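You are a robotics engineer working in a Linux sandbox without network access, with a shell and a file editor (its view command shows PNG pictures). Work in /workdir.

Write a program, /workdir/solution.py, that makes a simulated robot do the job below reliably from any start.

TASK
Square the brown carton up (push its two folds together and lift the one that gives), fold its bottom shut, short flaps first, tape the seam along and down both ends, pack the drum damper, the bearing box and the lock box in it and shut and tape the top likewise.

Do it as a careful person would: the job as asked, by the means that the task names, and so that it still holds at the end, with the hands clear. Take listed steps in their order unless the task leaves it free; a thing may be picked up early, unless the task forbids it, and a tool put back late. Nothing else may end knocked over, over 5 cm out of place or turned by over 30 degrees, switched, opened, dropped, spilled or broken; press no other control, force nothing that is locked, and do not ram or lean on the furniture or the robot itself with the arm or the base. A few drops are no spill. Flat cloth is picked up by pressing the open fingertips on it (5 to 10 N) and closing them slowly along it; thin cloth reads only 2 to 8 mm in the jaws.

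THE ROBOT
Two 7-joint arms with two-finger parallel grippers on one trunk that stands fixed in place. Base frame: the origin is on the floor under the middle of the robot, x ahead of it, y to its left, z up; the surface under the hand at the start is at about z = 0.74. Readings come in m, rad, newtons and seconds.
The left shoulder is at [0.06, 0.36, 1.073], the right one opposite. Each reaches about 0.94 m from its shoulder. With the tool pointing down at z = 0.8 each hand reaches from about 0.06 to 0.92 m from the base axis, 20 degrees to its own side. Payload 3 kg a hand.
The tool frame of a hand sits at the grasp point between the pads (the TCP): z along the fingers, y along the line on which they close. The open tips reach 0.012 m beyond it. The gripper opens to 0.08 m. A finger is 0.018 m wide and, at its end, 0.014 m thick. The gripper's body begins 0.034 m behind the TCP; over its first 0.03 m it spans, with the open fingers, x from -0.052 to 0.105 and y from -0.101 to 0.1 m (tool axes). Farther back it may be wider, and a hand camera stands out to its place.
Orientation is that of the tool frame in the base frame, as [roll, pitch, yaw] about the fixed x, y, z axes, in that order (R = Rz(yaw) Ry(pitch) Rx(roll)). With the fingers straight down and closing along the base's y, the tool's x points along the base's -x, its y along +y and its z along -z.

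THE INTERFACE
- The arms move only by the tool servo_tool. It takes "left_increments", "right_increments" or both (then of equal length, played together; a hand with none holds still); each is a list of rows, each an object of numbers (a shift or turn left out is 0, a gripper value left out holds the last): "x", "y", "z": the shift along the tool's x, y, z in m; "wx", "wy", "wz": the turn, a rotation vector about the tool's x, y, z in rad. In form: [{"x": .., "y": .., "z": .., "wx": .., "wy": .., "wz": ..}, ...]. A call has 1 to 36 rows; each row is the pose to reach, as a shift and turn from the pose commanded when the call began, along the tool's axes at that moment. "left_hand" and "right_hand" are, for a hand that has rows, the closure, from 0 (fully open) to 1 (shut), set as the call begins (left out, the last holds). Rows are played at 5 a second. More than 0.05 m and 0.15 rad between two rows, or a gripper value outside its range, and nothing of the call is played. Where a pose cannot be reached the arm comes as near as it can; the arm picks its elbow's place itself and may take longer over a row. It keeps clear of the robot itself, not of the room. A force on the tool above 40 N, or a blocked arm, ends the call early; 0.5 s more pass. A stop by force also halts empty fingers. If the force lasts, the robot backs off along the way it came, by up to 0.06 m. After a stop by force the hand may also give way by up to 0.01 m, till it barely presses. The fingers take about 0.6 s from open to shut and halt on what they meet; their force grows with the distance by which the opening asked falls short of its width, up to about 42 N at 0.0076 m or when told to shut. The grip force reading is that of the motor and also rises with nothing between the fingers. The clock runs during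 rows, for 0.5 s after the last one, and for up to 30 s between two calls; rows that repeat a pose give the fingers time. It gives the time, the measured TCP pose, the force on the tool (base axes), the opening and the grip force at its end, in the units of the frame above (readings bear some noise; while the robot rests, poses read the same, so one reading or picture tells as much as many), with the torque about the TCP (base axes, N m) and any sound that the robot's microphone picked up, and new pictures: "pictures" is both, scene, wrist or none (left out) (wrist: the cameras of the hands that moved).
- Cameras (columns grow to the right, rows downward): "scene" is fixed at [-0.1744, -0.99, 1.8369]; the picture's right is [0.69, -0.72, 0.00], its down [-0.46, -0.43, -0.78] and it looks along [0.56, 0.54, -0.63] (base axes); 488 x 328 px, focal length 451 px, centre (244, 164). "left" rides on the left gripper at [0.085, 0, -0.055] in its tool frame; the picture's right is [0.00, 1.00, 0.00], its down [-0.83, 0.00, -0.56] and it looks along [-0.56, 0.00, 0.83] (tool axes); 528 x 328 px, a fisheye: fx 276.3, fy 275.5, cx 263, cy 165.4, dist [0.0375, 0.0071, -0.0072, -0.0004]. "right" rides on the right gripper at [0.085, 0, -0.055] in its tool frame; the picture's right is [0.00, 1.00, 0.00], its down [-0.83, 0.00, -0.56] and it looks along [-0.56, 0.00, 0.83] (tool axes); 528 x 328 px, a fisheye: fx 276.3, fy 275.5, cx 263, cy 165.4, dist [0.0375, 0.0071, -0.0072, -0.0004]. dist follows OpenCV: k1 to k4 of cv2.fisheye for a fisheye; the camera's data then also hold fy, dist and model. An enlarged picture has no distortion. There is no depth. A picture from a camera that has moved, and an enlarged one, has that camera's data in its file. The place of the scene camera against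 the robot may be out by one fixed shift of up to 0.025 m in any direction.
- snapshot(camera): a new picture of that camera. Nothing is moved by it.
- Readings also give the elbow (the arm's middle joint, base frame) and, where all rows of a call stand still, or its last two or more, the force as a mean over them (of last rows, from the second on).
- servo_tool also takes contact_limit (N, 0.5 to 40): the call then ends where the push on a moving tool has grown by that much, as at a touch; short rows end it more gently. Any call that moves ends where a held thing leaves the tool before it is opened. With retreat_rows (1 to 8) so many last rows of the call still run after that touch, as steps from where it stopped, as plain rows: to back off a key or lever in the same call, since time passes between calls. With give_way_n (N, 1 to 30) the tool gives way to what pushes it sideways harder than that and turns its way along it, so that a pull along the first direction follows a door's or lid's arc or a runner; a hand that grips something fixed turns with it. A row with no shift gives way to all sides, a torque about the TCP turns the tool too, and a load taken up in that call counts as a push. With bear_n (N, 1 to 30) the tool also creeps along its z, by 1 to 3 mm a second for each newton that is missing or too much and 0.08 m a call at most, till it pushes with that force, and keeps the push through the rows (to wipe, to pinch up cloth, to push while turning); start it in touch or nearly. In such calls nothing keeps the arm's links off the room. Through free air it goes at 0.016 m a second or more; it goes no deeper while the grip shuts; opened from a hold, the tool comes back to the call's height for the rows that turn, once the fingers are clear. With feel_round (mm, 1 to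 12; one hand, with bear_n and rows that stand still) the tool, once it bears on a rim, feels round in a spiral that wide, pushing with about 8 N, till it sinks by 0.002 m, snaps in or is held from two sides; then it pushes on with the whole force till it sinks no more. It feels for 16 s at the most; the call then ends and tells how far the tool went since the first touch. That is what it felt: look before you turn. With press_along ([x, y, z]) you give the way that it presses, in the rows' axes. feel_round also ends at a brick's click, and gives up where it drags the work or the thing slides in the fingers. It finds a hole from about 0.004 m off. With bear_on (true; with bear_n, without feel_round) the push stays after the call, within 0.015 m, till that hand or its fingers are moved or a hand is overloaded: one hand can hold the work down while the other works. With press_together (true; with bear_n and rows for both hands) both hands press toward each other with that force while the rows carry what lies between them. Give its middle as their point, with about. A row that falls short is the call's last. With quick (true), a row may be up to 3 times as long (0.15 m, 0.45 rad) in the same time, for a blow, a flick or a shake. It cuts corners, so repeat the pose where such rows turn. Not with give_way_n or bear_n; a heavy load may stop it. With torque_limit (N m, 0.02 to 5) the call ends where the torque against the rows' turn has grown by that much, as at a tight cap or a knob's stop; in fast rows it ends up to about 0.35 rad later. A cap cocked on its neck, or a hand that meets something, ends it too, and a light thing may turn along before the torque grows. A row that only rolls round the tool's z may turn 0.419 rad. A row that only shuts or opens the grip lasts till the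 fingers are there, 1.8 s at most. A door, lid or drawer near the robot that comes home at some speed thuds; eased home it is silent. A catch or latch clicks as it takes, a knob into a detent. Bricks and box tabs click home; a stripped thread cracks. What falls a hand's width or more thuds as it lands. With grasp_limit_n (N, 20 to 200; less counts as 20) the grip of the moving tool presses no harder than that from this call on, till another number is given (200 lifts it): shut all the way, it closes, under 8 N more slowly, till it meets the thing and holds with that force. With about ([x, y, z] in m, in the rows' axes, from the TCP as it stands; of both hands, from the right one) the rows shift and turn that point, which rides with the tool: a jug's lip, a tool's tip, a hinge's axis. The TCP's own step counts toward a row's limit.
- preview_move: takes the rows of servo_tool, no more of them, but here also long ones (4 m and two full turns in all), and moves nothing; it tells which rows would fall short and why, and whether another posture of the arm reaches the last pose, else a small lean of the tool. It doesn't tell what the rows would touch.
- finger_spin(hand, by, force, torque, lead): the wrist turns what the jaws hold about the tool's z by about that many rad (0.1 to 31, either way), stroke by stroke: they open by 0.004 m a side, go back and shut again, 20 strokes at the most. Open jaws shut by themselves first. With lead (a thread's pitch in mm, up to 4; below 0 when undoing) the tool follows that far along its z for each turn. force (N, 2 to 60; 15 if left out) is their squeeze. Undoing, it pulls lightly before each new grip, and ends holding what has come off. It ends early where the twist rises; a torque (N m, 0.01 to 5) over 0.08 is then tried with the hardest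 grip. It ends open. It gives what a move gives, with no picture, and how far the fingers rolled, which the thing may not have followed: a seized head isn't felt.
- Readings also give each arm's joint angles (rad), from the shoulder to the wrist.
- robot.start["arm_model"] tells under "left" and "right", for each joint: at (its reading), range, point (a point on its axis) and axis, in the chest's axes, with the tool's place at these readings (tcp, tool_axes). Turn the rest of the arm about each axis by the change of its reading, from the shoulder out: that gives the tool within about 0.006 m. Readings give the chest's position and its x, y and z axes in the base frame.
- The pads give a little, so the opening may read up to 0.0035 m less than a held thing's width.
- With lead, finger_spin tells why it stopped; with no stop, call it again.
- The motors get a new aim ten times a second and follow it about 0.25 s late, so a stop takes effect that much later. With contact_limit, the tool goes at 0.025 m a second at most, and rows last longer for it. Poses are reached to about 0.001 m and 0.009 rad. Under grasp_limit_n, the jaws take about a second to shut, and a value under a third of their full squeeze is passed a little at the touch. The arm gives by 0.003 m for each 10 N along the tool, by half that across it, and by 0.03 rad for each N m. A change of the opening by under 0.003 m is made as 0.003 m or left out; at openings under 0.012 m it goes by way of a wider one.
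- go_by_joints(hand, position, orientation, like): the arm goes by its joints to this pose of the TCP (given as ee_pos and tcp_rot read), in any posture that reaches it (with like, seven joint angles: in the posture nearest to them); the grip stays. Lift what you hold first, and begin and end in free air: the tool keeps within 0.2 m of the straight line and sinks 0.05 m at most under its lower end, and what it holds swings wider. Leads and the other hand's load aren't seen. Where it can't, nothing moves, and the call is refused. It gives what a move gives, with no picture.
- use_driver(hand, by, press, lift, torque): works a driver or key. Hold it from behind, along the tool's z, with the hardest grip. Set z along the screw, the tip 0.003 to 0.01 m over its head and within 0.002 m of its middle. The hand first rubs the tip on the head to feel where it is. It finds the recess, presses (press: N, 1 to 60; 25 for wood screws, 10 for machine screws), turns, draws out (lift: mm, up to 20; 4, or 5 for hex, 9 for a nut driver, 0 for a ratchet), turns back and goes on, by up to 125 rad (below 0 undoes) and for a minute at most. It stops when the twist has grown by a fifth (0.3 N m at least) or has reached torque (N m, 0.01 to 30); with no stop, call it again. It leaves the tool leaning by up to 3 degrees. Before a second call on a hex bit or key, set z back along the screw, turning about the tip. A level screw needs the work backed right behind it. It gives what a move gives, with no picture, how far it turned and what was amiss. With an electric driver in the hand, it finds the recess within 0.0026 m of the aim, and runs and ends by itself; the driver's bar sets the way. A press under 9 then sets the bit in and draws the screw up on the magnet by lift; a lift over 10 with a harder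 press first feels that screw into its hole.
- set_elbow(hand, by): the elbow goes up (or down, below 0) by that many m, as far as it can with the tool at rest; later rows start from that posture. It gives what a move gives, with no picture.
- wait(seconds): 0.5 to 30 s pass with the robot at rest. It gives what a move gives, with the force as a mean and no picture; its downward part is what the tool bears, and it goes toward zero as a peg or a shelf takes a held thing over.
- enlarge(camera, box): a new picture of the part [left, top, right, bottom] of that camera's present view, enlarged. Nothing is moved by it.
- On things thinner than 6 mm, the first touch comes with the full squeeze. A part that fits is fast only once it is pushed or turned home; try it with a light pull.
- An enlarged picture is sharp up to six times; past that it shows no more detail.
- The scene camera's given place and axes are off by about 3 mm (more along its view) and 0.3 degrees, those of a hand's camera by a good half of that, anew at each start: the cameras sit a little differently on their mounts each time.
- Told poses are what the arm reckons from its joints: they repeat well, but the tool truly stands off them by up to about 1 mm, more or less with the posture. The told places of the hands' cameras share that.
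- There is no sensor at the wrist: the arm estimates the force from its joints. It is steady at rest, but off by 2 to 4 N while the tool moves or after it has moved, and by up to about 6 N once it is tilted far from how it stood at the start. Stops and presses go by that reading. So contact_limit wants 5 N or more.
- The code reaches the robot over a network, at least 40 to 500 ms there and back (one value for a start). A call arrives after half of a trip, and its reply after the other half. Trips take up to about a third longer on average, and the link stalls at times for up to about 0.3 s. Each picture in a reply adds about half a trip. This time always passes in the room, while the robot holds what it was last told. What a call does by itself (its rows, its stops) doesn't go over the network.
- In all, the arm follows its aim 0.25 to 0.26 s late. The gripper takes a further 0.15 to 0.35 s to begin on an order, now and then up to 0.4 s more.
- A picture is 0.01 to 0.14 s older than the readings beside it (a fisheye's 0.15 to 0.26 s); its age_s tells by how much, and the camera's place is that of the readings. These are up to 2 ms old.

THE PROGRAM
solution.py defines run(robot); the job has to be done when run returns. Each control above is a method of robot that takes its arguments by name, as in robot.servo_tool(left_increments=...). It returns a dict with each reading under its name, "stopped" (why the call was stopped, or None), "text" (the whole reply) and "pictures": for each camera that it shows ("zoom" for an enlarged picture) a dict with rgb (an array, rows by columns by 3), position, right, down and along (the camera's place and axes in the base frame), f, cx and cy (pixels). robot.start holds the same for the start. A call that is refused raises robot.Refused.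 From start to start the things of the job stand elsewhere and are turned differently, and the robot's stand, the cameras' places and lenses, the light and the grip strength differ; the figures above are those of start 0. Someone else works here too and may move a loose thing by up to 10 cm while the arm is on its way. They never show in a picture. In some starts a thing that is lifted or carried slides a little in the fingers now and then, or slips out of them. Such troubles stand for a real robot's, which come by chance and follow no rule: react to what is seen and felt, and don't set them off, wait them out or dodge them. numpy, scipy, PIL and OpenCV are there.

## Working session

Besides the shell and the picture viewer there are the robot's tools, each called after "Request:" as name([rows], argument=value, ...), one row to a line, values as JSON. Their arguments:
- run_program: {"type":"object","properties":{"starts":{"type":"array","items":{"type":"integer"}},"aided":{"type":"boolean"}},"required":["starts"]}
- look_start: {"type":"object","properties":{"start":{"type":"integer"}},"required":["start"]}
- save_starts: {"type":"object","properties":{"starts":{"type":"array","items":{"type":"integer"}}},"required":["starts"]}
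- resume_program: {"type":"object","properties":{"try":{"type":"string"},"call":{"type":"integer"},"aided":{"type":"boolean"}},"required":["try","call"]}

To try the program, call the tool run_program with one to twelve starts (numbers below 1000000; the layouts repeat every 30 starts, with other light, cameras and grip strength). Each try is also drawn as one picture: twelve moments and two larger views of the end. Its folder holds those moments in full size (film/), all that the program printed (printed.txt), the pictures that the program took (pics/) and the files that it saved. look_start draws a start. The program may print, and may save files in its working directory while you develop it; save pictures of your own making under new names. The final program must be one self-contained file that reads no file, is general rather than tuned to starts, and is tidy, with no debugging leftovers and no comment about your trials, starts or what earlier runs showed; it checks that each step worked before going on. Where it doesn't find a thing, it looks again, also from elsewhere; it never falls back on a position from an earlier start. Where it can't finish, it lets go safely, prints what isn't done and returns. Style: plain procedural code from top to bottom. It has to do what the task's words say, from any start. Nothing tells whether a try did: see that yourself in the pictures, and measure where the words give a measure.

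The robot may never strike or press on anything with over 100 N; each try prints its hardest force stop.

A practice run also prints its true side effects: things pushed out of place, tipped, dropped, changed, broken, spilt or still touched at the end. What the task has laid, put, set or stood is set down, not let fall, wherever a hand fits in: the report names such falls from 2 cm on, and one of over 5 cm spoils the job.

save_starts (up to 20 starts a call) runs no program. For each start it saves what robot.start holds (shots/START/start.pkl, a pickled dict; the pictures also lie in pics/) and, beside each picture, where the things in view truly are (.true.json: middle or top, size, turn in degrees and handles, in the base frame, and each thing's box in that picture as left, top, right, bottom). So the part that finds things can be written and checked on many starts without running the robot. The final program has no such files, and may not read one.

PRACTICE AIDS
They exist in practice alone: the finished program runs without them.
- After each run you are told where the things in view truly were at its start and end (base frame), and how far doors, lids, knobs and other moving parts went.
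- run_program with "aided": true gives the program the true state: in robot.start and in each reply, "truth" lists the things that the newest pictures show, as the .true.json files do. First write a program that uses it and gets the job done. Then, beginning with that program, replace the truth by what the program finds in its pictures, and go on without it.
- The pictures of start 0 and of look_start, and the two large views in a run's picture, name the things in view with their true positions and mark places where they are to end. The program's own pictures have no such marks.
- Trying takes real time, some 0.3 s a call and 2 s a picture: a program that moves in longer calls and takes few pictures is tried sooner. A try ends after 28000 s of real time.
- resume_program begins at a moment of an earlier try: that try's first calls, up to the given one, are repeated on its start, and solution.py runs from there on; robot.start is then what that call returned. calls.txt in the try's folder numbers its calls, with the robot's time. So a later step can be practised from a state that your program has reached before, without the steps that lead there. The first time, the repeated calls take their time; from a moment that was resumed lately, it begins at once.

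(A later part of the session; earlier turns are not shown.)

```bash
cd /workdir && sed -n 450,900p p3_job.py
```

```text
    It straddles the far flap and pulls it down, while the left hand pushes the near one
    a little ahead, so that the right hand's free finger lands on it.
    """
    def holder(angle, out=0.0):
        place = on_flap(X, LENGTH / 2, angle, 0.06)[0] - BOARD * Z
        return rim() @ pose(place + [out - 0.04, -0.045, 0], downward(-90, -6)) @ pose([0, 0, -0.012])

    def pusher(angle, out=0.0):
        place = on_flap(-X, LENGTH / 2, angle, 0.056)[0] - BOARD * Z
        lean, behind = rot(Y, -15), np.interp(angle, (75, 90), (0.054, 0.04))
        return rim() @ pose(place + [-out, 0.045, 0] - lean @ X * behind, lean @ downward(90, -5)) @ pose([0, 0, -0.012])

    travel(raised(pusher(0, 0.018), 0.06), raised(holder(0, 0.018), 0.06), opening={hand: 0.08 for hand in HANDS})
    go(pusher(0, 0.018), holder(0, 0.018), step=0.02)
    S.carton.short = 45
    go([pusher(a) for a in (0, 15, 35, 55, 72, 85, 90, 90)], [holder(a) for a in (0, 15, 30, 40, 50, 62, 75, 90)], step=0.006, rest=2)
    go([shifted(S.aim["left"], [-0.012, 0.005, 0.025]), shifted(S.aim["left"], [-0.04, 0.07, 0.1])], step=0.025)


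def at_long_flap(hand, angle):
    """The pose in which the hand's fingertips bear on the long flap of its side."""
    place, normal = on_flap(SIDE[hand] * Y, WIDTH / 2, angle, np.interp(angle, (-78, 0, 45), (0.055, 0.064, 0.048)))
    axes = downward(90 * SIDE[hand], np.interp(angle, (-78, 0, 45, 90), (-75, -60, -60, -47)))
    return rim() @ pose(place + normal * 0.008 * abs(normal @ axes[:, 0]), axes) @ pose([0, 0, -0.012])


def at_flap_edge(hand, angle):
    """The pose in which the fingers' ends bear on the long flap's edge, so that they also press the carton down."""
    corner = on_flap(SIDE[hand] * Y, WIDTH / 2, angle, FLAP - 0.003)[0]
    return rim() @ pose(corner, downward(90 * SIDE[hand], np.interp(angle, (15, 45), (-35, -47)))) @ pose([0.001, 0, -0.012])


def fold_long_flap(hand, along):
    """Fold the long flap on the hand's side shut from where it rests, that far along it, and keep it down."""
    rest, S.carton.long[HANDS.index(hand)] = S.carton.long[HANDS.index(hand)], 45
    if -20 < rest < 40:
        path = [at_flap_edge(hand, a) for a in np.linspace(rest - 5, 45, 8)] + [at_long_flap(hand, a) for a in (65, 78, 90)]
        before = path[0] @ pose([0, 0, -0.015])
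    else:
        path = [at_long_flap(hand, a) for a in np.linspace(max(rest - 15, -80), 90, 12)]
        before = shifted(path[0], [0, 0.04 * SIDE[hand], 0.015])
    before, *path = (shifted(T, rim()[:3, 0] * along) for T in [before] + path)
    travel(**{hand: shifted(before, [0, 0.02 * SIDE[hand], rim()[2, 3] + 0.14 - before[2, 3]])}, opening={hand: 0.064})
    go(**{hand: before}, step=0.025)
    go(**{hand: path}, step=0.006, rest=2)


def bear_down(at_height):
    """Lower the left hand from just over the shut flaps till it presses on them, and return that push."""
    free = reading("left", "contact_force")[2]
    for z in np.arange(-0.002, -0.0105, -0.001):
        go(at_height(z), step=0.008, rest=2)
        push = reading("left", "contact_force")[2] - free
        if push > 8.5:
            break
    return push


def fold_long_flaps():
    """Fold the long flaps over the short ones; the left hand is left holding both, a finger on either side of the seam."""
    def across_seam(z, y=0.0):
        return rim() @ fingertip([-0.07, y, z], downward(180, -40), 1)

    fold_long_flap("left", 0)
    lift_to(rim()[2, 3] + 0.13, ["right"])
    fold_long_flap("right", 0.05)
    go([at_long_flap("left", a) for a in (75, 60, 45, 30, 15)], step=0.02)
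    go(shifted(S.aim["left"], [-0.04, 0.04, 0.05]))
    travel(across_seam(0.1, 0.03), opening={"left": 0.08})
    go([across_seam(0.058, 0.024), across_seam(0.032)], step=0.012, contact_limit=20)
    go(across_seam(0.022), rest=3, opening={"left": 0.052})
    must(bear_down(across_seam) < 25, "the long flaps do not lie shut under the hand")
    go(right=[shifted(S.aim["right"], [0, -0.01, 0.03]), shifted(S.aim["right"], [0, -0.14, 0.14])])
    S.carton.short, S.carton.long = 90, [90, 90]


def fold_shut(hold_short_flaps):
    """Have the right hand hold the short flaps down, unless a long flap lies over them already, and fold the long ones."""
    for _ in range(3):
        try:
            if max(S.carton.long) < 25:
                hold_short_flaps()
            fold_long_flaps()
            return
        except NotDone as trouble:
            print(f"Folding the flaps anew: {trouble}.")
            back_off()
            check_carton("the carton was upset while its flaps were folded")
    raise NotDone("the flaps could not be folded shut")


def shut_bottom():
    crease_short_flaps()
    must(check_carton("the carton was upset while its bottom was folded").short > 50, "the short bottom flaps did not fold")
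    bring_to_spot("the carton could not be turned round")
    fold_shut(press_short_flaps)


def spread_long_flaps():
    """Bend both long top flaps outward, so that the hand gets down to the rim."""
    def inside(angles, up=0.0):
        ways = []
        for hand in HANDS:
            out, axes = SIDE[hand] * Y, downward(90 * SIDE[hand], -12)
            places = [on_flap(out, WIDTH / 2, -angle, 0.052) for angle in angles]
            ways.append([rim() @ pose(place - normal * (BOARD + 0.008 * abs(normal @ axes[:, 0])) + up * Z, axes) @ pose([0, 0, -0.012])
                         for place, normal in places])
        return ways

    travel(*(way[0] for way in inside([-14], 0.05)), opening={hand: 0.064 for hand in HANDS})
    go(*inside([-14]), step=0.02)
    go(*inside([0, 15, 30, 45, 60, 75, 90, 105, 120, 130]), step=0.008, rest=6)
    go(*inside([110, 90, 70, 55]), step=0.012)
    go(*(raised(S.aim[hand], 0.07) for hand in HANDS))
    S.carton.long = [-70, -70]
    must(max(check_carton("the top flaps did not spread").long) < -45, "the top flaps did not spread")


# ---------------------------------------------------------------- packing

# Where the hand lets each part go, in the rim's frame: x, y and its camera's heading.
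BERTHS = {DAMPER: (-0.04, -0.027, -9), BEARING: (0.055, 0.012, 180), LOCK: (-0.056, 0.016, 0)}


def lower_into_carton(part):
    """Carry the held part over the carton and down till the hand meets the rim. Returns whether it got that low."""
    x, y, heading = BERTHS[part.name]
    for side, height in ((1, 0.17), (-1, 0.06)):
        T = rim() @ pose([x, y * side, -0.03], downward(heading * side, -PACKING_LEAN))
        start = raised(S.aim["left"], T[2, 3] + height - S.aim["left"][2, 3])
        if not move([start] + way_to("left", raised(T, height), start) + [raised(T, 0.06)], step=0.03, rest=1):
            return False
        move(T, step=0.006, rest=1, contact_limit=15)
        middle = at(measured("left") @ inv(S.held.grip), Z * part.size[2] / 2)
        if middle[2] - part.size[2] / 2 < TABLE + 2 * BOARD + 0.043:
            return True
    return False


def pack(name):
    for _ in range(8):
        make_ready(name, True)
        if not pick_up("left", name, True, True):
            continue
        part = S.held.part
        if lower_into_carton(part) and still_held():
            set_jaws("left", part.size[1] + 0.008)
            S.held = None
        lift_to(rim()[2, 3] + 0.14, ["left"])
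        if still_held():
            set_down(part.pose, 0.24)
        check_carton("the carton was upset while it was packed")
        if see_inside(look(), name):
            del S.parts[name]
            return
        search_part(name)
    raise NotDone(f"the {name} could not be packed")


# ---------------------------------------------------------------- taping

# The tool pose in the gun's frame. The hand leans over the handle, so that the heavy nose has no room to sink.
GUN_HOLD = pose(GUN_GRIP, downward(180, -20))


def find_gun():
    """Look at the tape gun from close by until it is seen twice in one place."""
    for attempt in range(7):
        heading = 180 + np.clip(bearing_of(S.gun[:3, 0]), -30, 30)
        travel(right=viewing("right", S.gun[:3, 3], heading, 0, 0.34), opening={"right": 0.08})
        straighten(["right"])
        seen = see_gun(look(["right"]))
        if seen is None:
            travel(right=pose([0.52 + 0.06 * (attempt % 2), -0.3 - 0.05 * attempt, 1.12], downward(180)))
            seen = see_gun(look(["right"]))
            S.gun = S.gun if seen is None else seen
            continue
        distance, angle = apart(seen, S.gun)
        S.gun = seen
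        if distance < 0.02 and angle < 10:
            return
    raise NotDone("the tape gun is not to be seen lying on its side")


def grip_gun(grip):
    T = S.gun @ grip
    down = (move(right=way_to("right", raised(T, 0.1)) + [raised(T, 0.04)], opening={"right": 0.048})
            and move(right=T, step=0.01, rest=1, contact_limit=12))
    S.gun_in_hand = down and abs(set_jaws("right", 0) - GUN_HANDLE) < 0.004
    if not S.gun_in_hand:
        release_gun()
    return S.gun_in_hand


def release_gun():
    set_jaws("right", 0.048)
    S.gun_in_hand = False
    lift_to(max(S.aim["right"][2, 3] + 0.05, TABLE + 0.2), ["right"])


def gun_held():
    S.gun_in_hand = S.gun_in_hand and jaws("right") > GUN_HANDLE - 0.008 and reading("right", "gripper_force") > 5
    return S.gun_in_hand


def slide_gun_home():
    """Slide a gun that has fallen toward its place, as far as the wrist can turn it."""
    for share in (1, 0.75, 0.5, 0.25):
        there = blend(S.gun, S.gun_home, share)
        for grip in (GUN_HOLD, pose(GUN_GRIP, downward(180, 5)), pose(GUN_GRIP, downward(0, 15)), pose(GUN_GRIP, downward(0, -5))):
            turn = heading_of("right", there @ grip) - heading_of("right", S.gun @ grip)
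            if in_reach("right", S.gun @ grip) and in_reach("right", there @ grip) and abs(turn) < 181:
                if grip_gun(grip):
                    move(right=[raised(blend(S.gun, there, s), 0.003) @ grip for s in np.linspace(0, 1, 9)] + [there @ grip], step=0.02, rest=1)
                    release_gun()
                    S.gun = there
                return
    raise NotDone("the tape gun lies out of reach")


def take_gun():
    for _ in range(7):
        find_gun()
        S.gun_home = S.gun if S.gun_home is None else S.gun_home
        if apart(S.gun, S.gun_home)[1] > 45:
            slide_gun_home()
        elif grip_gun(GUN_HOLD):
            return
    raise NotDone("the tape gun could not be taken")


def put_gun_back():
    """Lay the gun, held flat, where it lay at first, and see to it if it has left the fingers on the way."""
    T = S.gun_home @ pose(GUN_ROLLER) @ S.roller
    if gun_held():
        move(right=[raised(T, 0.035), raised(T, 0.015)], step=0.03, rest=1)
    if gun_held():
        move(right=raised(T, -0.001), step=0.002, rest=1, contact_limit=9)
    release_gun()
    for _ in range(5):
        find_gun()
        distance, angle = apart(S.gun, S.gun_home)
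        if distance < 0.02 and angle < 12:
            return
        slide_gun_home()
    raise NotDone("the tape gun could not be put back")


def gun_at(x, z, lean, y=0.0):
    """The tool pose with the roller's axle at x, y, z from the middle of the seam and the handle leaning toward the robot."""
    return S.seam @ pose([x, y, z], rot(Y, -lean) @ np.column_stack([-Z, X, -Y])) @ S.roller


def roller_place(T):
    return at(inv(S.seam) @ T @ inv(S.roller), [0, 0, 0])


def beside_carton():
    """Tool poses low over the table, from the gun held flat to its hanging with the roller down."""
    low = TABLE + 0.055 - S.seam[2, 3]
    flat, hanging = S.seam @ pose([0.16, -0.33, low + 0.01]), gun_at(0.14, low, 6, -0.23) @ inv(S.roller)
    return [raised(blend(flat, hanging, s), 0.015 * sin(180 * s)) @ S.roller for s in np.linspace(0, 1, 7)]


def bring_gun():
    """Carry the gun behind the carton's far end. Returns whether it still sits in the hand as it was taken."""
    S.seam, S.roller = rim() @ pose([0, 0, BOARD / 2]), pose(-GUN_ROLLER) @ GUN_HOLD
    lane = beside_carton()
    for path in ([raised(S.aim["right"], 0.035)] + lane + [shifted(lane[-1], S.seam[:3, 1] * 0.23)], [gun_at(0.132, -WALL / 2, 3)]):
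        there = move(right=path, step=0.03, turn=7, rest=2)
        if not gun_held():
            return False
        slid = see_slide(look(["right"])[0])
        S.roller = pose([-slid, 0, 0]) @ S.roller
        if slid or not there:
            return False
    return True


def withdraw_gun():
    """Take the gun off the carton, from wherever the roller is, and hold it flat beside it."""
    x, y, z = roller_place(S.aim["right"])
    if abs(y) < 0.1:
        clear = x + np.clip(x, -0.02, 0.01), z + (0.04 if z > -0.02 else 0.008), np.interp(x, (-0.1, 0.02), (38, 3))
        move(right=gun_at(*clear, y), step=0.01, turn=5)
        move(right=gun_at(*clear, -0.16), step=0.02)
    if gun_held() and S.aim["right"][2, 2] > -0.6:
        move(right=beside_carton()[::-1], step=0.03, turn=7)


def lay_tape():
    """Roll a strip up the far end, along the seam and down the near end, while the left hand holds the flaps shut.

    On the ends the roller's pressure is told by its lag behind the aim and by the handle prying the jaws open,
    on the seam by the force reading.
    The tape is heard to rip off the roll as it is laid, and to snap where it is cut.
    """
    def lag():
        return roller_place(measured("right"))[0] - roller_place(S.aim["right"])[0]

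    def from_side(z):
        return S.seam @ fingertip([0.02, 0.055, z], downward(90, -45), 1)

    def roll(path, step=0.004):
        go(right=path, step=step, turn=3.5, rest=2)
        must(gun_held() and jaws("right") < handle + 0.0027, "the roller is caught")
        return S.sounds

    def allow_for_twist(x):
        """Reckon with the gun's nose having sunk in the jaws, and with the roller's aim being at x."""
        S.roller = pose(S.roller[:3, 3], rot(Z, 2800 * (jaws("right") - handle)) @ GUN_HOLD[:3, :3])
        S.seam = S.seam @ pose([roller_place(S.aim["right"])[0] - x, 0, 0])

    leg, handle, slack, weight, start, strip = -WALL / 2, jaws("right"), lag(), reading("right", "contact_force")[2], [], []
    for x in (0.116, 0.113, 0.113, 0.113):
        start += roll(gun_at(x, leg, 3))
        lack = 0.1187 - x - (lag() - slack) - 6 * (jaws("right") - handle)
        S.seam = S.seam @ pose([-np.clip(lack, -0.005, 0.005), 0, 0])
        if x < 0.115 and abs(lack) < 0.0015:
            break
    for x in (0.11, 0.105, 0.1):
        start += roll([gun_at(x + 0.003, leg, 3), gun_at(x, leg + 0.011, 3)], 0.005)
        if start[-1:] == ["rip"]:
            break
    must(start[-1:] == ["rip"], "the tape does not stick")
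    strip += roll(gun_at(x - 0.003, -0.01, 3))
    for z in np.arange(0.008, 0.04, 0.003):
        strip += roll(gun_at(0.112, z, 3))
        if lag() - slack < 0.0025:
            break
    S.roller = pose([0.008 - z, 0, 0]) @ S.roller
    strip += roll([gun_at(0.111, 0.019, 3), gun_at(0.099, 0.019, 3)])
    for x, tries in ((0.099, 6), (0.08, 2), (0.055, 2), (0.02, 1)):
        for _ in range(tries):
            strip += roll(gun_at(x, 0.0115, 3), 0.005)
            lack = 10 - (reading("right", "contact_force")[2] - weight)
            if abs(lack) < 3:
                break
            S.roller = pose([np.clip(lack * 0.00018, -0.002, 0.002), 0, 0]) @ S.roller
    go([shifted(S.aim["left"], [-0.01, 0, 0.025]), shifted(S.aim["left"], [-0.02, 0.08, 0.05])], step=0.02)
    go([S.seam @ pose([-0.07, 0.14, 0.08], downward(150)), S.seam @ pose([-0.02, 0.13, 0.07], downward(95, -10)), from_side(0.02)], opening={"left": 0.064})
    bear_down(from_side)
    for part in np.split(np.linspace(0, 1, 12), 2):
        strip += roll([gun_at(0.02 - 0.12 * s, 0.0115 - 0.0015 * s, 3 + 32 * s) for s in part], 0.006)
    strip += roll([gun_at(-0.112, 0.011, 40), gun_at(-0.124, 0.007, 48), gun_at(-0.128, -0.003, 54), gun_at(-0.128, -0.012, 60)])
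    strip += roll([gun_at(-0.127, -0.012, 75), gun_at(-0.124, -0.012, 75)])
    slack = lag()
    for x in np.arange(-0.121, -0.097, 0.002):
        strip += roll(gun_at(x, -0.012, 75))
        if "rip" in S.sounds or slack - lag() > 0.003 or jaws("right") > handle + 0.0007:
            break
    allow_for_twist(-0.12)
    strip += roll(gun_at(-0.1175, leg + 0.016, 75))
    must("snap" not in strip and strip.count("rip") > 7, "the strip broke on the way")
    allow_for_twist(-0.118)
    end = roll(gun_at(-0.1165, leg, 75))
    allow_for_twist(-0.117)
    for x, lean in ((-0.1185, 42), (-0.1175, 38), (-0.116, 36), (-0.114, 36), (-0.112, 36)):
        end += roll(gun_at(x, leg, lean), 0.005)
        if end[-1:] == ["snap"]:
            return
    raise NotDone("the blade did not cut the tape")


def check_tape():
    """Look at the seam from both sides and at both ends of the carton. Returns whether the tape lies all along."""
    pictures = look()
    for hand, end in zip(HANDS, (-1, 1)):
        view = rim() @ pose([0.145 * end, 0, 0.07], downward(90 - 90 * end, 8 * end))
        travel(**{hand: raised(view, 0.05)})
        go(**{hand: view})
        pictures += look([hand])
        stand_by([hand])
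    return see_tape(pictures)


def tape_seam(which):
    S.gun_home, holding = None, S.aim["left"]
    for _ in range(7):
        take_gun()
        if not bring_gun():
            withdraw_gun()
            put_gun_back()
            continue
        try:
            go(holding, step=0.003, rest=1)
            lay_tape()
            whole = True
        except NotDone as trouble:
            print(f"Taping the {which} anew: {trouble}.")
            whole = False
        withdraw_gun()
        go([raised(S.aim["left"], 0.08), shifted(S.aim["left"], [-0.02, 0.1, 0.15])], step=0.03)
        put_gun_back()
        shut = min(check_carton(f"the carton was upset while its {which} was taped").long) > 65
        if whole and shut and check_tape():
            S.carton.short, S.carton.long = 90, [90, 90]
            return
        fold_shut(press_short_flaps)
        holding = S.aim["left"]
    raise NotDone(f"the tape does not hold the {which} shut")


# ---------------------------------------------------------------- the job

def let_go():
    """Put down what is held and take the hands away."""
    back_off()
    try:
        if gun_held():
            withdraw_gun()
            put_gun_back()
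        if still_held():
            set_down(S.held.part.pose, 0.24)
    except NotDone as trouble:
        print(f"While letting go: {trouble}.")
    move(opening={hand: 0.08 for hand in HANDS}, rest=4)
    lift_to(1.05)


STEPS = (
    ("finding the things", survey),
    ("clearing a place to work on", clear_work_spot),
    ("squaring the carton up", square_up),
    ("standing it bottom up", lambda: quarter_turn([0, -0.01, 0], "the carton did not come to stand bottom up")),
    ("folding the bottom shut", shut_bottom),
    ("taping the bottom", lambda: tape_seam("bottom")),
    ("turning the carton upright", turn_upright),
    ("spreading the top flaps", spread_long_flaps),
    ("packing the drum damper", lambda: pack(DAMPER)),
    ("packing the bearing box", lambda: pack(BEARING)),
    ("packing the lock box", lambda: pack(LOCK)),
    ("folding the top shut", lambda: fold_shut(fold_short_flaps)),
    ("taping the top", lambda: tape_seam("top")),
)


def run(robot):
    S.robot, S.reply, S.sounds, S.held, S.gun_in_hand = robot, robot.start, [], None, False
    S.aim = {hand: measured(hand) for hand in HANDS}
    for number, (_, step) in enumerate(STEPS):
        try:
            step()
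        except (NotDone, robot.Refused) as trouble:
            print(f"Stopped: {trouble}. Not done: " + "; ".join(name for name, _ in STEPS[number:]) + ".")
            let_go()
            return
    print("The carton is packed and taped at the bottom and the top.")
```

```bash
cd /workdir && cat x5.py && cat mk3.py mkx.py brief.sh
```

```text
def experiment():
    S.gun_home = None
    for _ in range(4):
        take_gun()
        if bring_gun(): break
        withdraw_gun(); put_gun_back()
    handle = jaws("right")
    def G(x, z, lean, y=0, side=0):
        return S.seam @ pose([x, y, z], rot(X, side) @ rot(Y, -lean) @ np.column_stack([-Z, X, -Y])) @ S.roller
    def trial(name, f, steps=9, step=0.004):
        move(right=shifted(S.aim["right"], [0.03, 0, 0]), step=0.01)
        T = f(0); move(right=shifted(T, [0.012, 0, 0]), step=0.015, rest=2); move(right=T, step=0.004, rest=1)
        out = []
        for k in range(1, steps + 1):
            move(right=f(k), step=step, rest=1)
            out.append('%.0f/%d%s' % (reading("right", "contact_force")[0], round((jaws("right") - handle) * 1e4), ''.join(w[0] for w in S.sounds)))
            if "rip" in S.sounds and k > 1 and 'r' in out[-2] or jaws("right") > handle + 0.002: break
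        print(name, *out)
    d = 0.0025
    trial('inplace', lambda k: G(0.118 - d * k, -0.045, 3))
    trial('up', lambda k: G(0.118 - d * k, -0.052 + 0.005 * k, 3))
    trial('down', lambda k: G(0.118 - d * k, -0.012 - 0.005 * k, 3))
    trial('up lean10', lambda k: G(0.118 - d * k, -0.052 + 0.005 * k, 10))
    trial('up lean-8', lambda k: G(0.118 - d * k, -0.052 + 0.005 * k, -8))
    trial('up right', lambda k: G(0.118 - d * k, -0.052 + 0.005 * k, 3, 0.008 - 0.002 * k))
    trial('up left', lambda k: G(0.118 - d * k, -0.052 + 0.005 * k, 3, -0.008 + 0.002 * k))
    trial('up side+10', lambda k: G(0.118 - d * k, -0.052 + 0.005 * k, 3, 0, 10))
    trial('up side-10', lambda k: G(0.118 - d * k, -0.052 + 0.005 * k, 3, 0, -10))
    trial('poke', lambda k: G(0.118 - (0.004 + 0.0025 * k) * (k % 2), -0.045, 3), 7, 0.03)
    trial('fast up', lambda k: G(0.118 - 0.007 * k, -0.052 + 0.014 * k, 3), 3, 0.03)
    move(right=shifted(S.aim["right"], [0.03, 0, 0]), step=0.01)
#!/usr/bin/env python3
# mk3.py USE [RUN STEPNUMBER [LAST]] : builds solution.py with the shim, resuming at a step of an earlier run
import sys,json,ast
a=sys.argv[1:]+['']*4; first,last,call,state=0,99,0,None
if a[1]:
    st=json.load(open('runs/%s/states.json'%a[1])); first=int(a[2]); last=int(a[3] or 99)
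    src=open('p3_job.py').read(); import re
    name=re.findall(r'^    \("([a-z ]+)", ',src[src.index('STEPS = ('):],re.M)[first]
    call,state=st[name]['call'],st[name]['S']; print('resume',a[1],'call',call,name)
s=''.join(open(f).read() for f in ('p1_base.py','p2_see.py','p3_job.py'))+'\nUSE, VERBOSE, FIRST, LAST, CALL0 = %r, 0, %d, %d, %d\nSTATE = %r\n'%(a[0],first,last,call,state)+open('aid.py').read()
ast.parse(s); open('solution.py','w').write(s)
#!/usr/bin/env python3
# mkx.py USE RUN STEP file.py : resume at a step and run experiment() from file.py in place of the steps
import sys,subprocess
subprocess.run(['python3','mk3.py',*sys.argv[1:4]])
s=open('solution.py').read()
s+='\n'+open(sys.argv[4]).read()+'\nSTEPS = STEPS[:FIRST] + (("experiment", experiment),)\n'
open('solution.py','w').write(s)
#!/bin/bash
# brief.sh RUN : the notable lines of a run's logs
for d in runs/$1_start*; do echo "--- $d"; grep -E "  ! |None \| None|False|\| None" $d/seen.txt | cut -c1-${2:-190}; grep ingrip $d/seen.txt | awk -F'[][]' '{split($2,a,","); if (a[1]>6||a[1]<-6) print}' ; cat $d/printed.txt; done
```

```bash
cd /workdir && cat aid.py && cat v/rolls.sh && ls runs | tail -20
```

```text
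# ================= development shim (not part of the final program)
import json, time, copy
AID = SimpleNamespace(truth={}, seen={}, n=0, looks=[], lo=None, calls=0, use=USE, verbose=VERBOSE)
LO, HI = np.array([-2.86, -1.73, -2.86, .105, -2.86, -.576, -3.65]), np.array([2.86, 1.73, 2.86, 3.04, 2.86, 3.12, 2.08])
def r3(v, n=3): return np.round(np.asarray(v, float), n).tolist()
def _keep(r, new=False):
    t = r.get('truth')
    if t:
        t = t.get('things', t) if isinstance(t, dict) else t
        if new: AID.seen = {}
        AID.seen.update({a['name']: a for a in t}); AID.truth.update(AID.seen)
    return r
class Spy:
    def __init__(s, r): s.r = r; s.start = r.start; s.Refused = r.Refused
    def __getattr__(s, name):
        def f(**k):
            import sys
            r = _keep(getattr(s.r, name)(**k)); AID.calls += 1
            if name in ('servo_tool', 'set_elbow', 'go_by_joints'):
                fr = sys._getframe(1); chain = []
                while fr and fr.f_code.co_name != 'run':
                    if fr.f_code.co_name not in ('move', 'play', 'go', 'travel', '<lambda>'): chain.append('%s:%d' % (fr.f_code.co_name, fr.f_lineno))
                    fr = fr.f_back
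                hs = [h for h in HANDS if h + '_increments' in k or k.get('hand') == h]
                out = []
                for h in hs:
                    q = np.array(r[h + '_joint angles']); m = np.minimum(q - LO, HI - q); m[3] -= 0.35
                    out.append('%s %s F%s w%.4f' % (h[0], r3(r[h + '_ee_pos'], 4), r3(r[h + '_contact_force'], 0), r[h + '_gripper_width']) + (' Q%d %s' % (m.argmin() + 1, r3(q, 2)) if m.min() < 0.12 or name != 'servo_tool' else ''))
                if chain and chain[0].startswith('roll:'):
                    w = k['right_increments'][-1]; C = S.aim['right'] @ pose([w['x'], w['y'], w['z']], Rotation.from_rotvec([w['wx'], w['wy'], w['wz']]).as_matrix())
                    M = pose(r['right_ee_pos'], Rotation.from_euler('xyz', r['right_tcp_rot']).as_matrix())
                    out = ['r %s F%s w%.4f aim %s lag %s' % (r3(r['right_ee_pos'], 4), r3(r['right_contact_force'], 1), r['right_gripper_width'], r3(roller_place(C)[::2] * 1000, 1), r3((roller_place(M) - roller_place(C))[::2] * 1000, 1))]
                    out.append('L%.0f' % r['left_contact_force'][2])
                extra = [l[:150] for l in r['text'].split('\n') if l and not l.startswith(('time', 'left_', 'right_', 'chest', 'left joints', 'right joints', 'stops so'))]
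                print('#%d t%.0f %s' % (AID.calls, r['time'], chain[0] if chain else ''), *out, *extra, file=AID.log, flush=True)
                if (r['stopped'] and 'as was asked' not in r['stopped']) or any('reach' in e or 'short' in e for e in extra): print('  ! #%d' % AID.calls, chain[:2], str(r['stopped'] or extra)[:140], file=AID.seelog, flush=True)
                if chain and chain[0].startswith(('bring_gun', 'withdraw_gun')) and 'right' in hs and 'left' not in hs and S.gun_in_hand and 'contact_limit' not in k and robot_aided():
                    g = {a['name']: a for a in (lambda t: t.get('things', t) if isinstance(t, dict) else t)(s.r.snapshot(camera='right').get('truth') or [])}.get('red tape gun'); AID.calls += 1
                    T = pose(r['right_ee_pos'], Rotation.from_euler('xyz', r['right_tcp_rot']).as_matrix())
                    if g: print('     ingrip #%d %s mm grip %.0f' % (AID.calls, r3((at(GUN_HOLD @ inv(T), g['centre']) - [0, 0, 0.029]) * 1000, 0), r['right_gripper_force']), file=AID.seelog, flush=True)
            return r
        return f
_play = play
def play(rows, options):
    ok = _play(rows, options)
    if not ok and not S.reply['stopped']:
        print('  ! #%d short' % AID.calls, [(h, r3(T[:3, 3], 4), r3(apart(T, measured(h)), 4)) for h, T in rows[-1].items()], [l[:200] for l in S.reply['text'].split('\n') if 'row' in l or 'short' in l], file=AID.seelog, flush=True)
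    return ok
def robot_aided(): return bool(AID.truth)
_look = look
def look(hands=HANDS):
    AID.seen = {}
    pics = _look(hands); AID.n += 1
    AID.looks.append(dict(n=AID.n, call=AID.calls, step=AID.step, hands=list(hands), truth=copy.deepcopy(AID.seen), jaws=[jaws(h) for h in hands], tools=[measured(h).tolist() for h in HANDS], pos=[list(map(float, p['position'])) for p in pics],
                          carton=None if not hasattr(S, 'carton') else {k: np.asarray(v).tolist() for k, v in vars(S.carton).items()}))
    json.dump(AID.looks, open('looks.json', 'w'))
    return pics
def true_carton(seen, guess):
    P = []; Q = []
    side = {'front': (0, -.0765, .0505), 'back': (0, .0765, .0505), 'left': (.107, 0, .047), 'right': (-.107, 0, .047)}
    for n, t in seen.items():
        w = n.split()
        if n == 'brown carton': P.append((0, -.0765, 0)); Q.append(t['centre'])
        elif n.endswith('wall'): P.append((*side[w[2]][:2], 0)); Q.append(t['centre'])
        elif n.endswith('flap'): s = side[w[2]]; P.append((s[0], s[1], s[2] * (1 if w[3] == 'top' else -1))); Q.append(t['pivot'])
    if len(P) < 4: return None
    th = [t['now'] if 'back' not in n else 180 - t['now'] for n, t in seen.items() if n.endswith('wall')]; th = np.mean(th) if th else 90
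    P = np.array(P); Q = np.array(Q); P[:, 0] -= P[:, 1] * cos(th); P[:, 1] *= sin(th)
    R = Rotation.align_vectors(Q - Q.mean(0), P - P.mean(0))[0].as_matrix(); c = Q.mean(0) - R @ P.mean(0)
    sg = np.sign(np.diag(R.T @ guess.pose[:3, :3])); R = R * sg
    off = Rotation.from_matrix(R @ guess.pose[:3, :3].T).as_rotvec(degrees=True)
    end, other = ('top', 'bottom') if sg[2] > 0 else ('bottom', 'top')
    ang = lambda w, e: seen.get('brown carton %s %s flap' % (w, e), {}).get('now')
    names = ('back', 'front') if sg[1] > 0 else ('front', 'back')
    out = copy.deepcopy(guess); out.pose = pose([c[0], c[1], guess.pose[2, 3]], rot(Z, off[2]) @ guess.pose[:3, :3])
    out.shear = -sg[0] * sg[1] / np.tan(np.radians(th)); out.long = [g if ang(n, end) is None else ang(n, end) for n, g in zip(names, guess.long)]
    sh = [ang(w, end) for w in ('left', 'right') if ang(w, end) is not None]; out.short = min(sh) if sh else guess.short
    out.note = 'dz %.4f tip %.1f short %s other %s' % (c[2] - guess.pose[2, 3], np.hypot(*off[:2]), [ang(w, end) for w in ('left', 'right')], [ang(w, other) for w in side])
    out.bad = np.hypot(*off[:2]) > 15 or th < 45
    return out
def tell(c): return '%s yaw %.1f shear %.2f long %s' % (r3(c.pose[:2, 3], 4), wrap(bearing_of(c.pose[:3, np.argmin(abs(c.pose[2, :2]))]), 90), c.shear, r3(c.long, 0))
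def both(name, true, show):
    real = globals().get(name)
    def f(*a):
        t = true(*a); v = None
        if real:
            t0 = time.process_time(); v = real(*a); t0 = time.process_time() - t0
        if show: print(file=None if AID.verbose or name == 'see_carton' else AID.log, end=''); print('   %s #%d' % (name[4:], AID.calls), *[x for x in a[1:] if isinstance(x, str)], show(t, v) + (' (%.1fs)' % t0 if real and t0 > 3 else ''), file=AID.seelog, flush=True)
        return v if name in AID.use or 'all' in AID.use else t
    globals()[name] = f
def t_table(pics): S.edge = getattr(S, 'edge', 0.545)
def t_flat(pics):
    c = AID.seen.get('brown carton') or AID.seen.get('brown carton inside') and None
    if c: return on_table(*c['centre'][:2], c['yaw'] + 90) @ pose([0, -0.075, 0])
    c = AID.seen.get('brown carton front top flap')
    if c: return on_table(*c['pivot'][:2], bearing_of(np.subtract(c['centre'], c['pivot']))) @ pose([-0.0505, -0.075, 0])
def t_gun(pics):
    g = AID.seen.get('red tape gun')
    if not g and 'see_gun' not in AID.use and 'all' not in AID.use:
        S.robot.snapshot(camera='scene'); g = AID.truth.get('red tape gun')
        if not g:
            keep = dict(S.aim); go(right=pose([0.62, -0.5, 1.1], downward(180))); S.robot.snapshot(camera='right'); g = AID.truth.get('red tape gun'); go(right=keep['right'])
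        AID.looks[-1]['truth']['red tape gun'] = g
    return on_table(*g['centre'][:2], g['yaw']) if g else None
def t_part(pics, name, near=None):
    g = AID.seen.get(name)
    if not g: return None
    yaw = g['yaw'] if near is None else bearing_of(near.pose[:3, 0]) + wrap(g['yaw'] - bearing_of(near.pose[:3, 0]), 90 if name == BEARING else 180)
    if name == DAMPER: yaw = AID.rod + wrap(g['yaw'] - AID.rod, 180)
    return SimpleNamespace(name=name, size=PARTS[name], pose=on_table(*g['centre'][:2], yaw))
AID.rod = 20
def t_carton(pics, guess):
    c = true_carton(AID.seen, guess)
    if c is None: return None
    AID.note = c.note; bad = c.bad; del c.note, c.bad
    return None if bad else c
def t_inside(pics, name):
    g = AID.seen.get(name); AID.note = str(g and (r3(at(inv(rim()), g['centre'])), g['yaw'], g['tilt']))
    return bool(g) and bool(np.all(np.abs(at(inv(rim()), g['centre'])) < (0.1, 0.075, 0.1)))
def planar(t, v):
    if t is None or v is None: return '%s | %s' % tuple(None if a is None else (r3(a[:2, 3]), round(bearing_of(a[:3, 0]))) for a in (t, v))
    return 'true %s %.0f err %s mm %.1f deg' % (r3(t[:2, 3]), bearing_of(t[:3, 0]), r3((v - t)[:2, 3] * 1000, 1), wrap(bearing_of(v[:3, 0]) - bearing_of(t[:3, 0]), 90))
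if 'see_table' not in globals():
    see_table = t_table
    def is_table(points): return bool(np.all((points[:, 0] > S.edge) & (points[:, 1] < 0.47)))
both('see_flat', t_flat, planar); both('see_gun', t_gun, planar)
both('see_part', t_part, lambda t, v: planar(t and t.pose, v and v.pose))
both('see_carton', t_carton, lambda t, v: (tell(t) if t else 'None') + ' ' + getattr(AID, 'note', '') + ('' if v is None else ' | SEEN ' + tell(v)))
both('see_inside', t_inside, lambda t, v: '%s %s seen %s' % (t, AID.note, v))
def t_tape(pics):
    tiles = []; AID.note = ''
    for end, p in zip((-1, 1), pics[-2:]):
        zs, ys = np.arange(0.065, -0.06, -0.001), np.arange(-0.085, 0.085, 0.001)
        pts = at(S.carton.pose, plane(zs, ys, end * (LENGTH / 2 + BOARD))[..., ::-1])
        col = (evidence(sample(p, pts), 'tape')[:, np.abs(ys) < 0.012] > 0).mean(1) > 0.5
        AID.note += ''.join('#' if c else '.' for c in col[14::4]) + ' '
        tiles.append(np.uint8(np.nan_to_num(sample(dict(p, tones=np.float32(p['rgb'])), pts)))[:, :, ::-1])
    cv2.imwrite('legs_%d.png' % AID.calls, np.hstack(tiles))
    return True
both('see_tape', t_tape, lambda t, v: '%s %s' % (v, AID.note))
_run = run
AID.states = {}
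def dump(v):
    if isinstance(v, SimpleNamespace): return {'__ns': dump(vars(v))}
    if isinstance(v, dict): return {k: dump(x) for k, x in v.items()}
    if isinstance(v, np.ndarray): return {'__a': v.tolist()}
    if isinstance(v, tuple): return {'__t': [dump(x) for x in v]}
    if isinstance(v, list): return [dump(x) for x in v]
    return v.item() if isinstance(v, np.generic) else v
def undump(v):
        if '__ns' in v: return SimpleNamespace(**undump(v['__ns']))
        if '__a' in v: return np.array(v['__a'])
        if '__t' in v: return tuple(map(undump, v['__t']))
        return {k: undump(x) for k, x in v.items()}
    return [undump(x) for x in v] if isinstance(v, list) else v
def resume(): vars(S).update(undump(STATE))
def _named(name, step):
    def f():
        AID.states[name] = dict(call=AID.calls, S=dump({k: v for k, v in vars(S).items() if k in ('spot', 'edge', 'left_edge', 'carton', 'gun', 'gun_home', 'parts', 'flat', 'table', 'white')})); json.dump(AID.states, open('states.json', 'w'))
        AID.step = name; print('== %s #%d t%.0f' % (name, AID.calls, S.reply.get('time', 0)), file=AID.seelog, flush=True); print('==', name, file=AID.log); step()
    return f
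def run(robot):
    global STEPS
    AID.log = open('moves.txt', 'w'); AID.seelog = open('seen.txt', 'w'); AID.calls = CALL0; _keep(robot.start); robot = Spy(robot)
    if 'left_ee_pos' not in robot.start: robot.start = robot.wait(seconds=0.5)
    steps = STEPS[FIRST:LAST]
    if FIRST: steps = (('resume', resume),) + steps
    STEPS = tuple((n, _named(n, f)) for n, f in steps)
    _run(robot); AID.log.close()
d=${1:-$(ls -d runs/* | tail -1)}; echo $d; grep "tape #\|  ! " $d/seen.txt | cut -c1-200; grep "roll:" $d/moves.txt | sed -E 's/ Q4 \[[^]]*\]//; s/t[0-9]+ roll:[0-9]+ r \[[^]]*\]//' | cut -c1-150 | head -${2:-40}
062_start61
062_start73
062_start74
062_start76
062_start77
062_start78
062_start79
063_start61
063_start64
063_start66
063_start67
063_start71
063_start77
063_start90
063_start91
064_start61
065_start61
066_start61
067_start71
068_start71
```

```bash
cd /workdir && cat runs/068_start71/printed.txt; v/rolls.sh runs/067_start71 45
```

```text
inplace 3/0 3/0 3/2 3/4 3/7 4/9 4/11r 4/13 4/17
up -0/0 2/0 2/2 3/4 2/6 3/7 4/11 3/14 4/15
down 2/0 3/0 3/1 3/4 3/6 4/7 4/11 3/13 4/17
up lean10 0/0 2/0 2/1 3/4 3/5 4/7 3/10 3/11r 4/15
up lean-8 1/0 3/1 3/4 3/6 3/7 2/11 3/13 4/17 3/19
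up right 1/0 3/0 3/2 3/4 3/6 3/7 2/11 3/13 2/15
up left 1/0 2/0 3/1 2/4 3/6 3/7 2/10 3/11 2/15
up side+10 -0/0 2/0 2/1 3/4 3/5 4/7 4/9 3/11 3/14
up side-10 1/0 1/0 3/1 3/4 3/5 3/7 3/10 3/11 2/15
poke 4/0 -1/0 2/4 -1/0 2/7 -3/0 2/11
fast up -0/0 3/5 3/11
The carton is packed and taped at the bottom and the top.
runs/067_start71
   tape #270 True ###############............. ###############............. 
#154  F[0.4, -1.0, -3.6] w0.0220 aim [116.0, -50.5] lag [2.8, 0.8] L11
#155  F[2.0, -0.9, -4.0] w0.0220 aim [113.0, -50.5] lag [4.0, 0.8] L11
#156  F[2.1, -2.0, -5.4] w0.0224 aim [110.0, -39.5] lag [4.5, 0.5] L11
#157  F[1.9, -0.9, -5.2] w0.0227 aim [105.0, -39.5] lag [4.7, 0.2] L11
#158  F[2.0, -0.9, -5.5] w0.0233 aim [100.0, -39.5] lag [4.3, 0.4] L11
#208  F[1.4, -0.5, -4.1] w0.0220 aim [116.0, -50.5] lag [2.7, 0.5] L11
#209  F[2.6, -0.7, -3.6] w0.0221 aim [113.0, -50.5] lag [3.7, -0.1] L11
#210  F[2.1, 0.0, -4.0] w0.0224 aim [110.0, -39.5] lag [4.3, 0.6] L11
#211  F[1.4, -0.5, -5.7] w0.0229 aim [105.0, -39.5] lag [4.4, -0.1] L11
#212  F[4.8, -1.2, -6.5] w0.0234 aim [100.0, -39.5] lag [4.7, -0.3] L11 heard: rip
#213  F[2.5, -0.5, -4.3] w0.0238 aim [97.0, -10.0] lag [4.6, -0.1] L11 heard: rip
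#214  F[-1.6, -1.2, -4.3] w0.0220 aim [112.0, 8.0] lag [-0.2, 0.7] L11
#215  F[0.3, -1.2, -2.9] w0.0220 aim [99.0, 19.0] lag [-1.0, 0.7] L11
#216  F[0.9, -0.1, 2.6] w0.0220 aim [99.0, 11.5] lag [-0.9, 2.8] L10 heard: rip
#217  F[-0.1, 0.4, 5.6] w0.0220 aim [99.0, 11.5] lag [-1.2, 3.2] L10
#218  F[2.0, -1.8, 3.5] w0.0220 aim [80.0, 11.5] lag [-0.6, 3.4] L10 heard: rip
#219  F[0.7, -0.9, 3.7] w0.0220 aim [55.0, 11.5] lag [-0.0, 3.4] L10 heard: rip
#220  F[0.4, -1.7, 5.5] w0.0220 aim [20.0, 11.5] lag [-0.7, 3.3] L10 heard: rip
#229  F[1.5, -1.3, 5.3] w0.0220 aim [-34.5, 10.8] lag [1.2, 3.8] L9 heard: rip, rip, rip
#230  F[-0.1, -0.8, 4.6] w0.0220 aim [-100.0, 10.0] lag [1.5, 3.5] L9 heard: rip, rip, rip, rip
#231  F[-0.9, -1.6, -2.6] w0.0220 aim [-128.0, -12.0] lag [-1.7, -0.1] L9
#232  F[-1.2, -0.9, -4.5] w0.0220 aim [-124.0, -12.0] lag [-1.7, -0.2] L9
#233  F[-4.8, -1.4, -4.4] w0.0220 aim [-121.0, -12.0] lag [-2.3, -0.8] L10 heard: rip
#234  F[-5.1, -0.2, -2.7] w0.0222 aim [-117.5, -34.5] lag [-3.2, -1.0] L9 heard: rip
#235  F[-5.1, -0.7, -2.2] w0.0224 aim [-116.5, -50.5] lag [-3.7, -2.0] L8 heard: rip
#236  F[-2.8, -0.7, -4.0] w0.0231 aim [-118.5, -50.5] lag [-0.8, 1.1] L9
#237  F[-2.4, -0.4, -2.5] w0.0231 aim [-117.5, -50.5] lag [-1.5, 0.1] L9
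#238  F[-2.9, -0.8, -3.0] w0.0231 aim [-116.0, -50.5] lag [-1.1, 0.1] L9
#239  F[-5.2, -0.6, -2.6] w0.0231 aim [-114.0, -50.5] lag [-3.2, 0.3] L9 heard: snap
```

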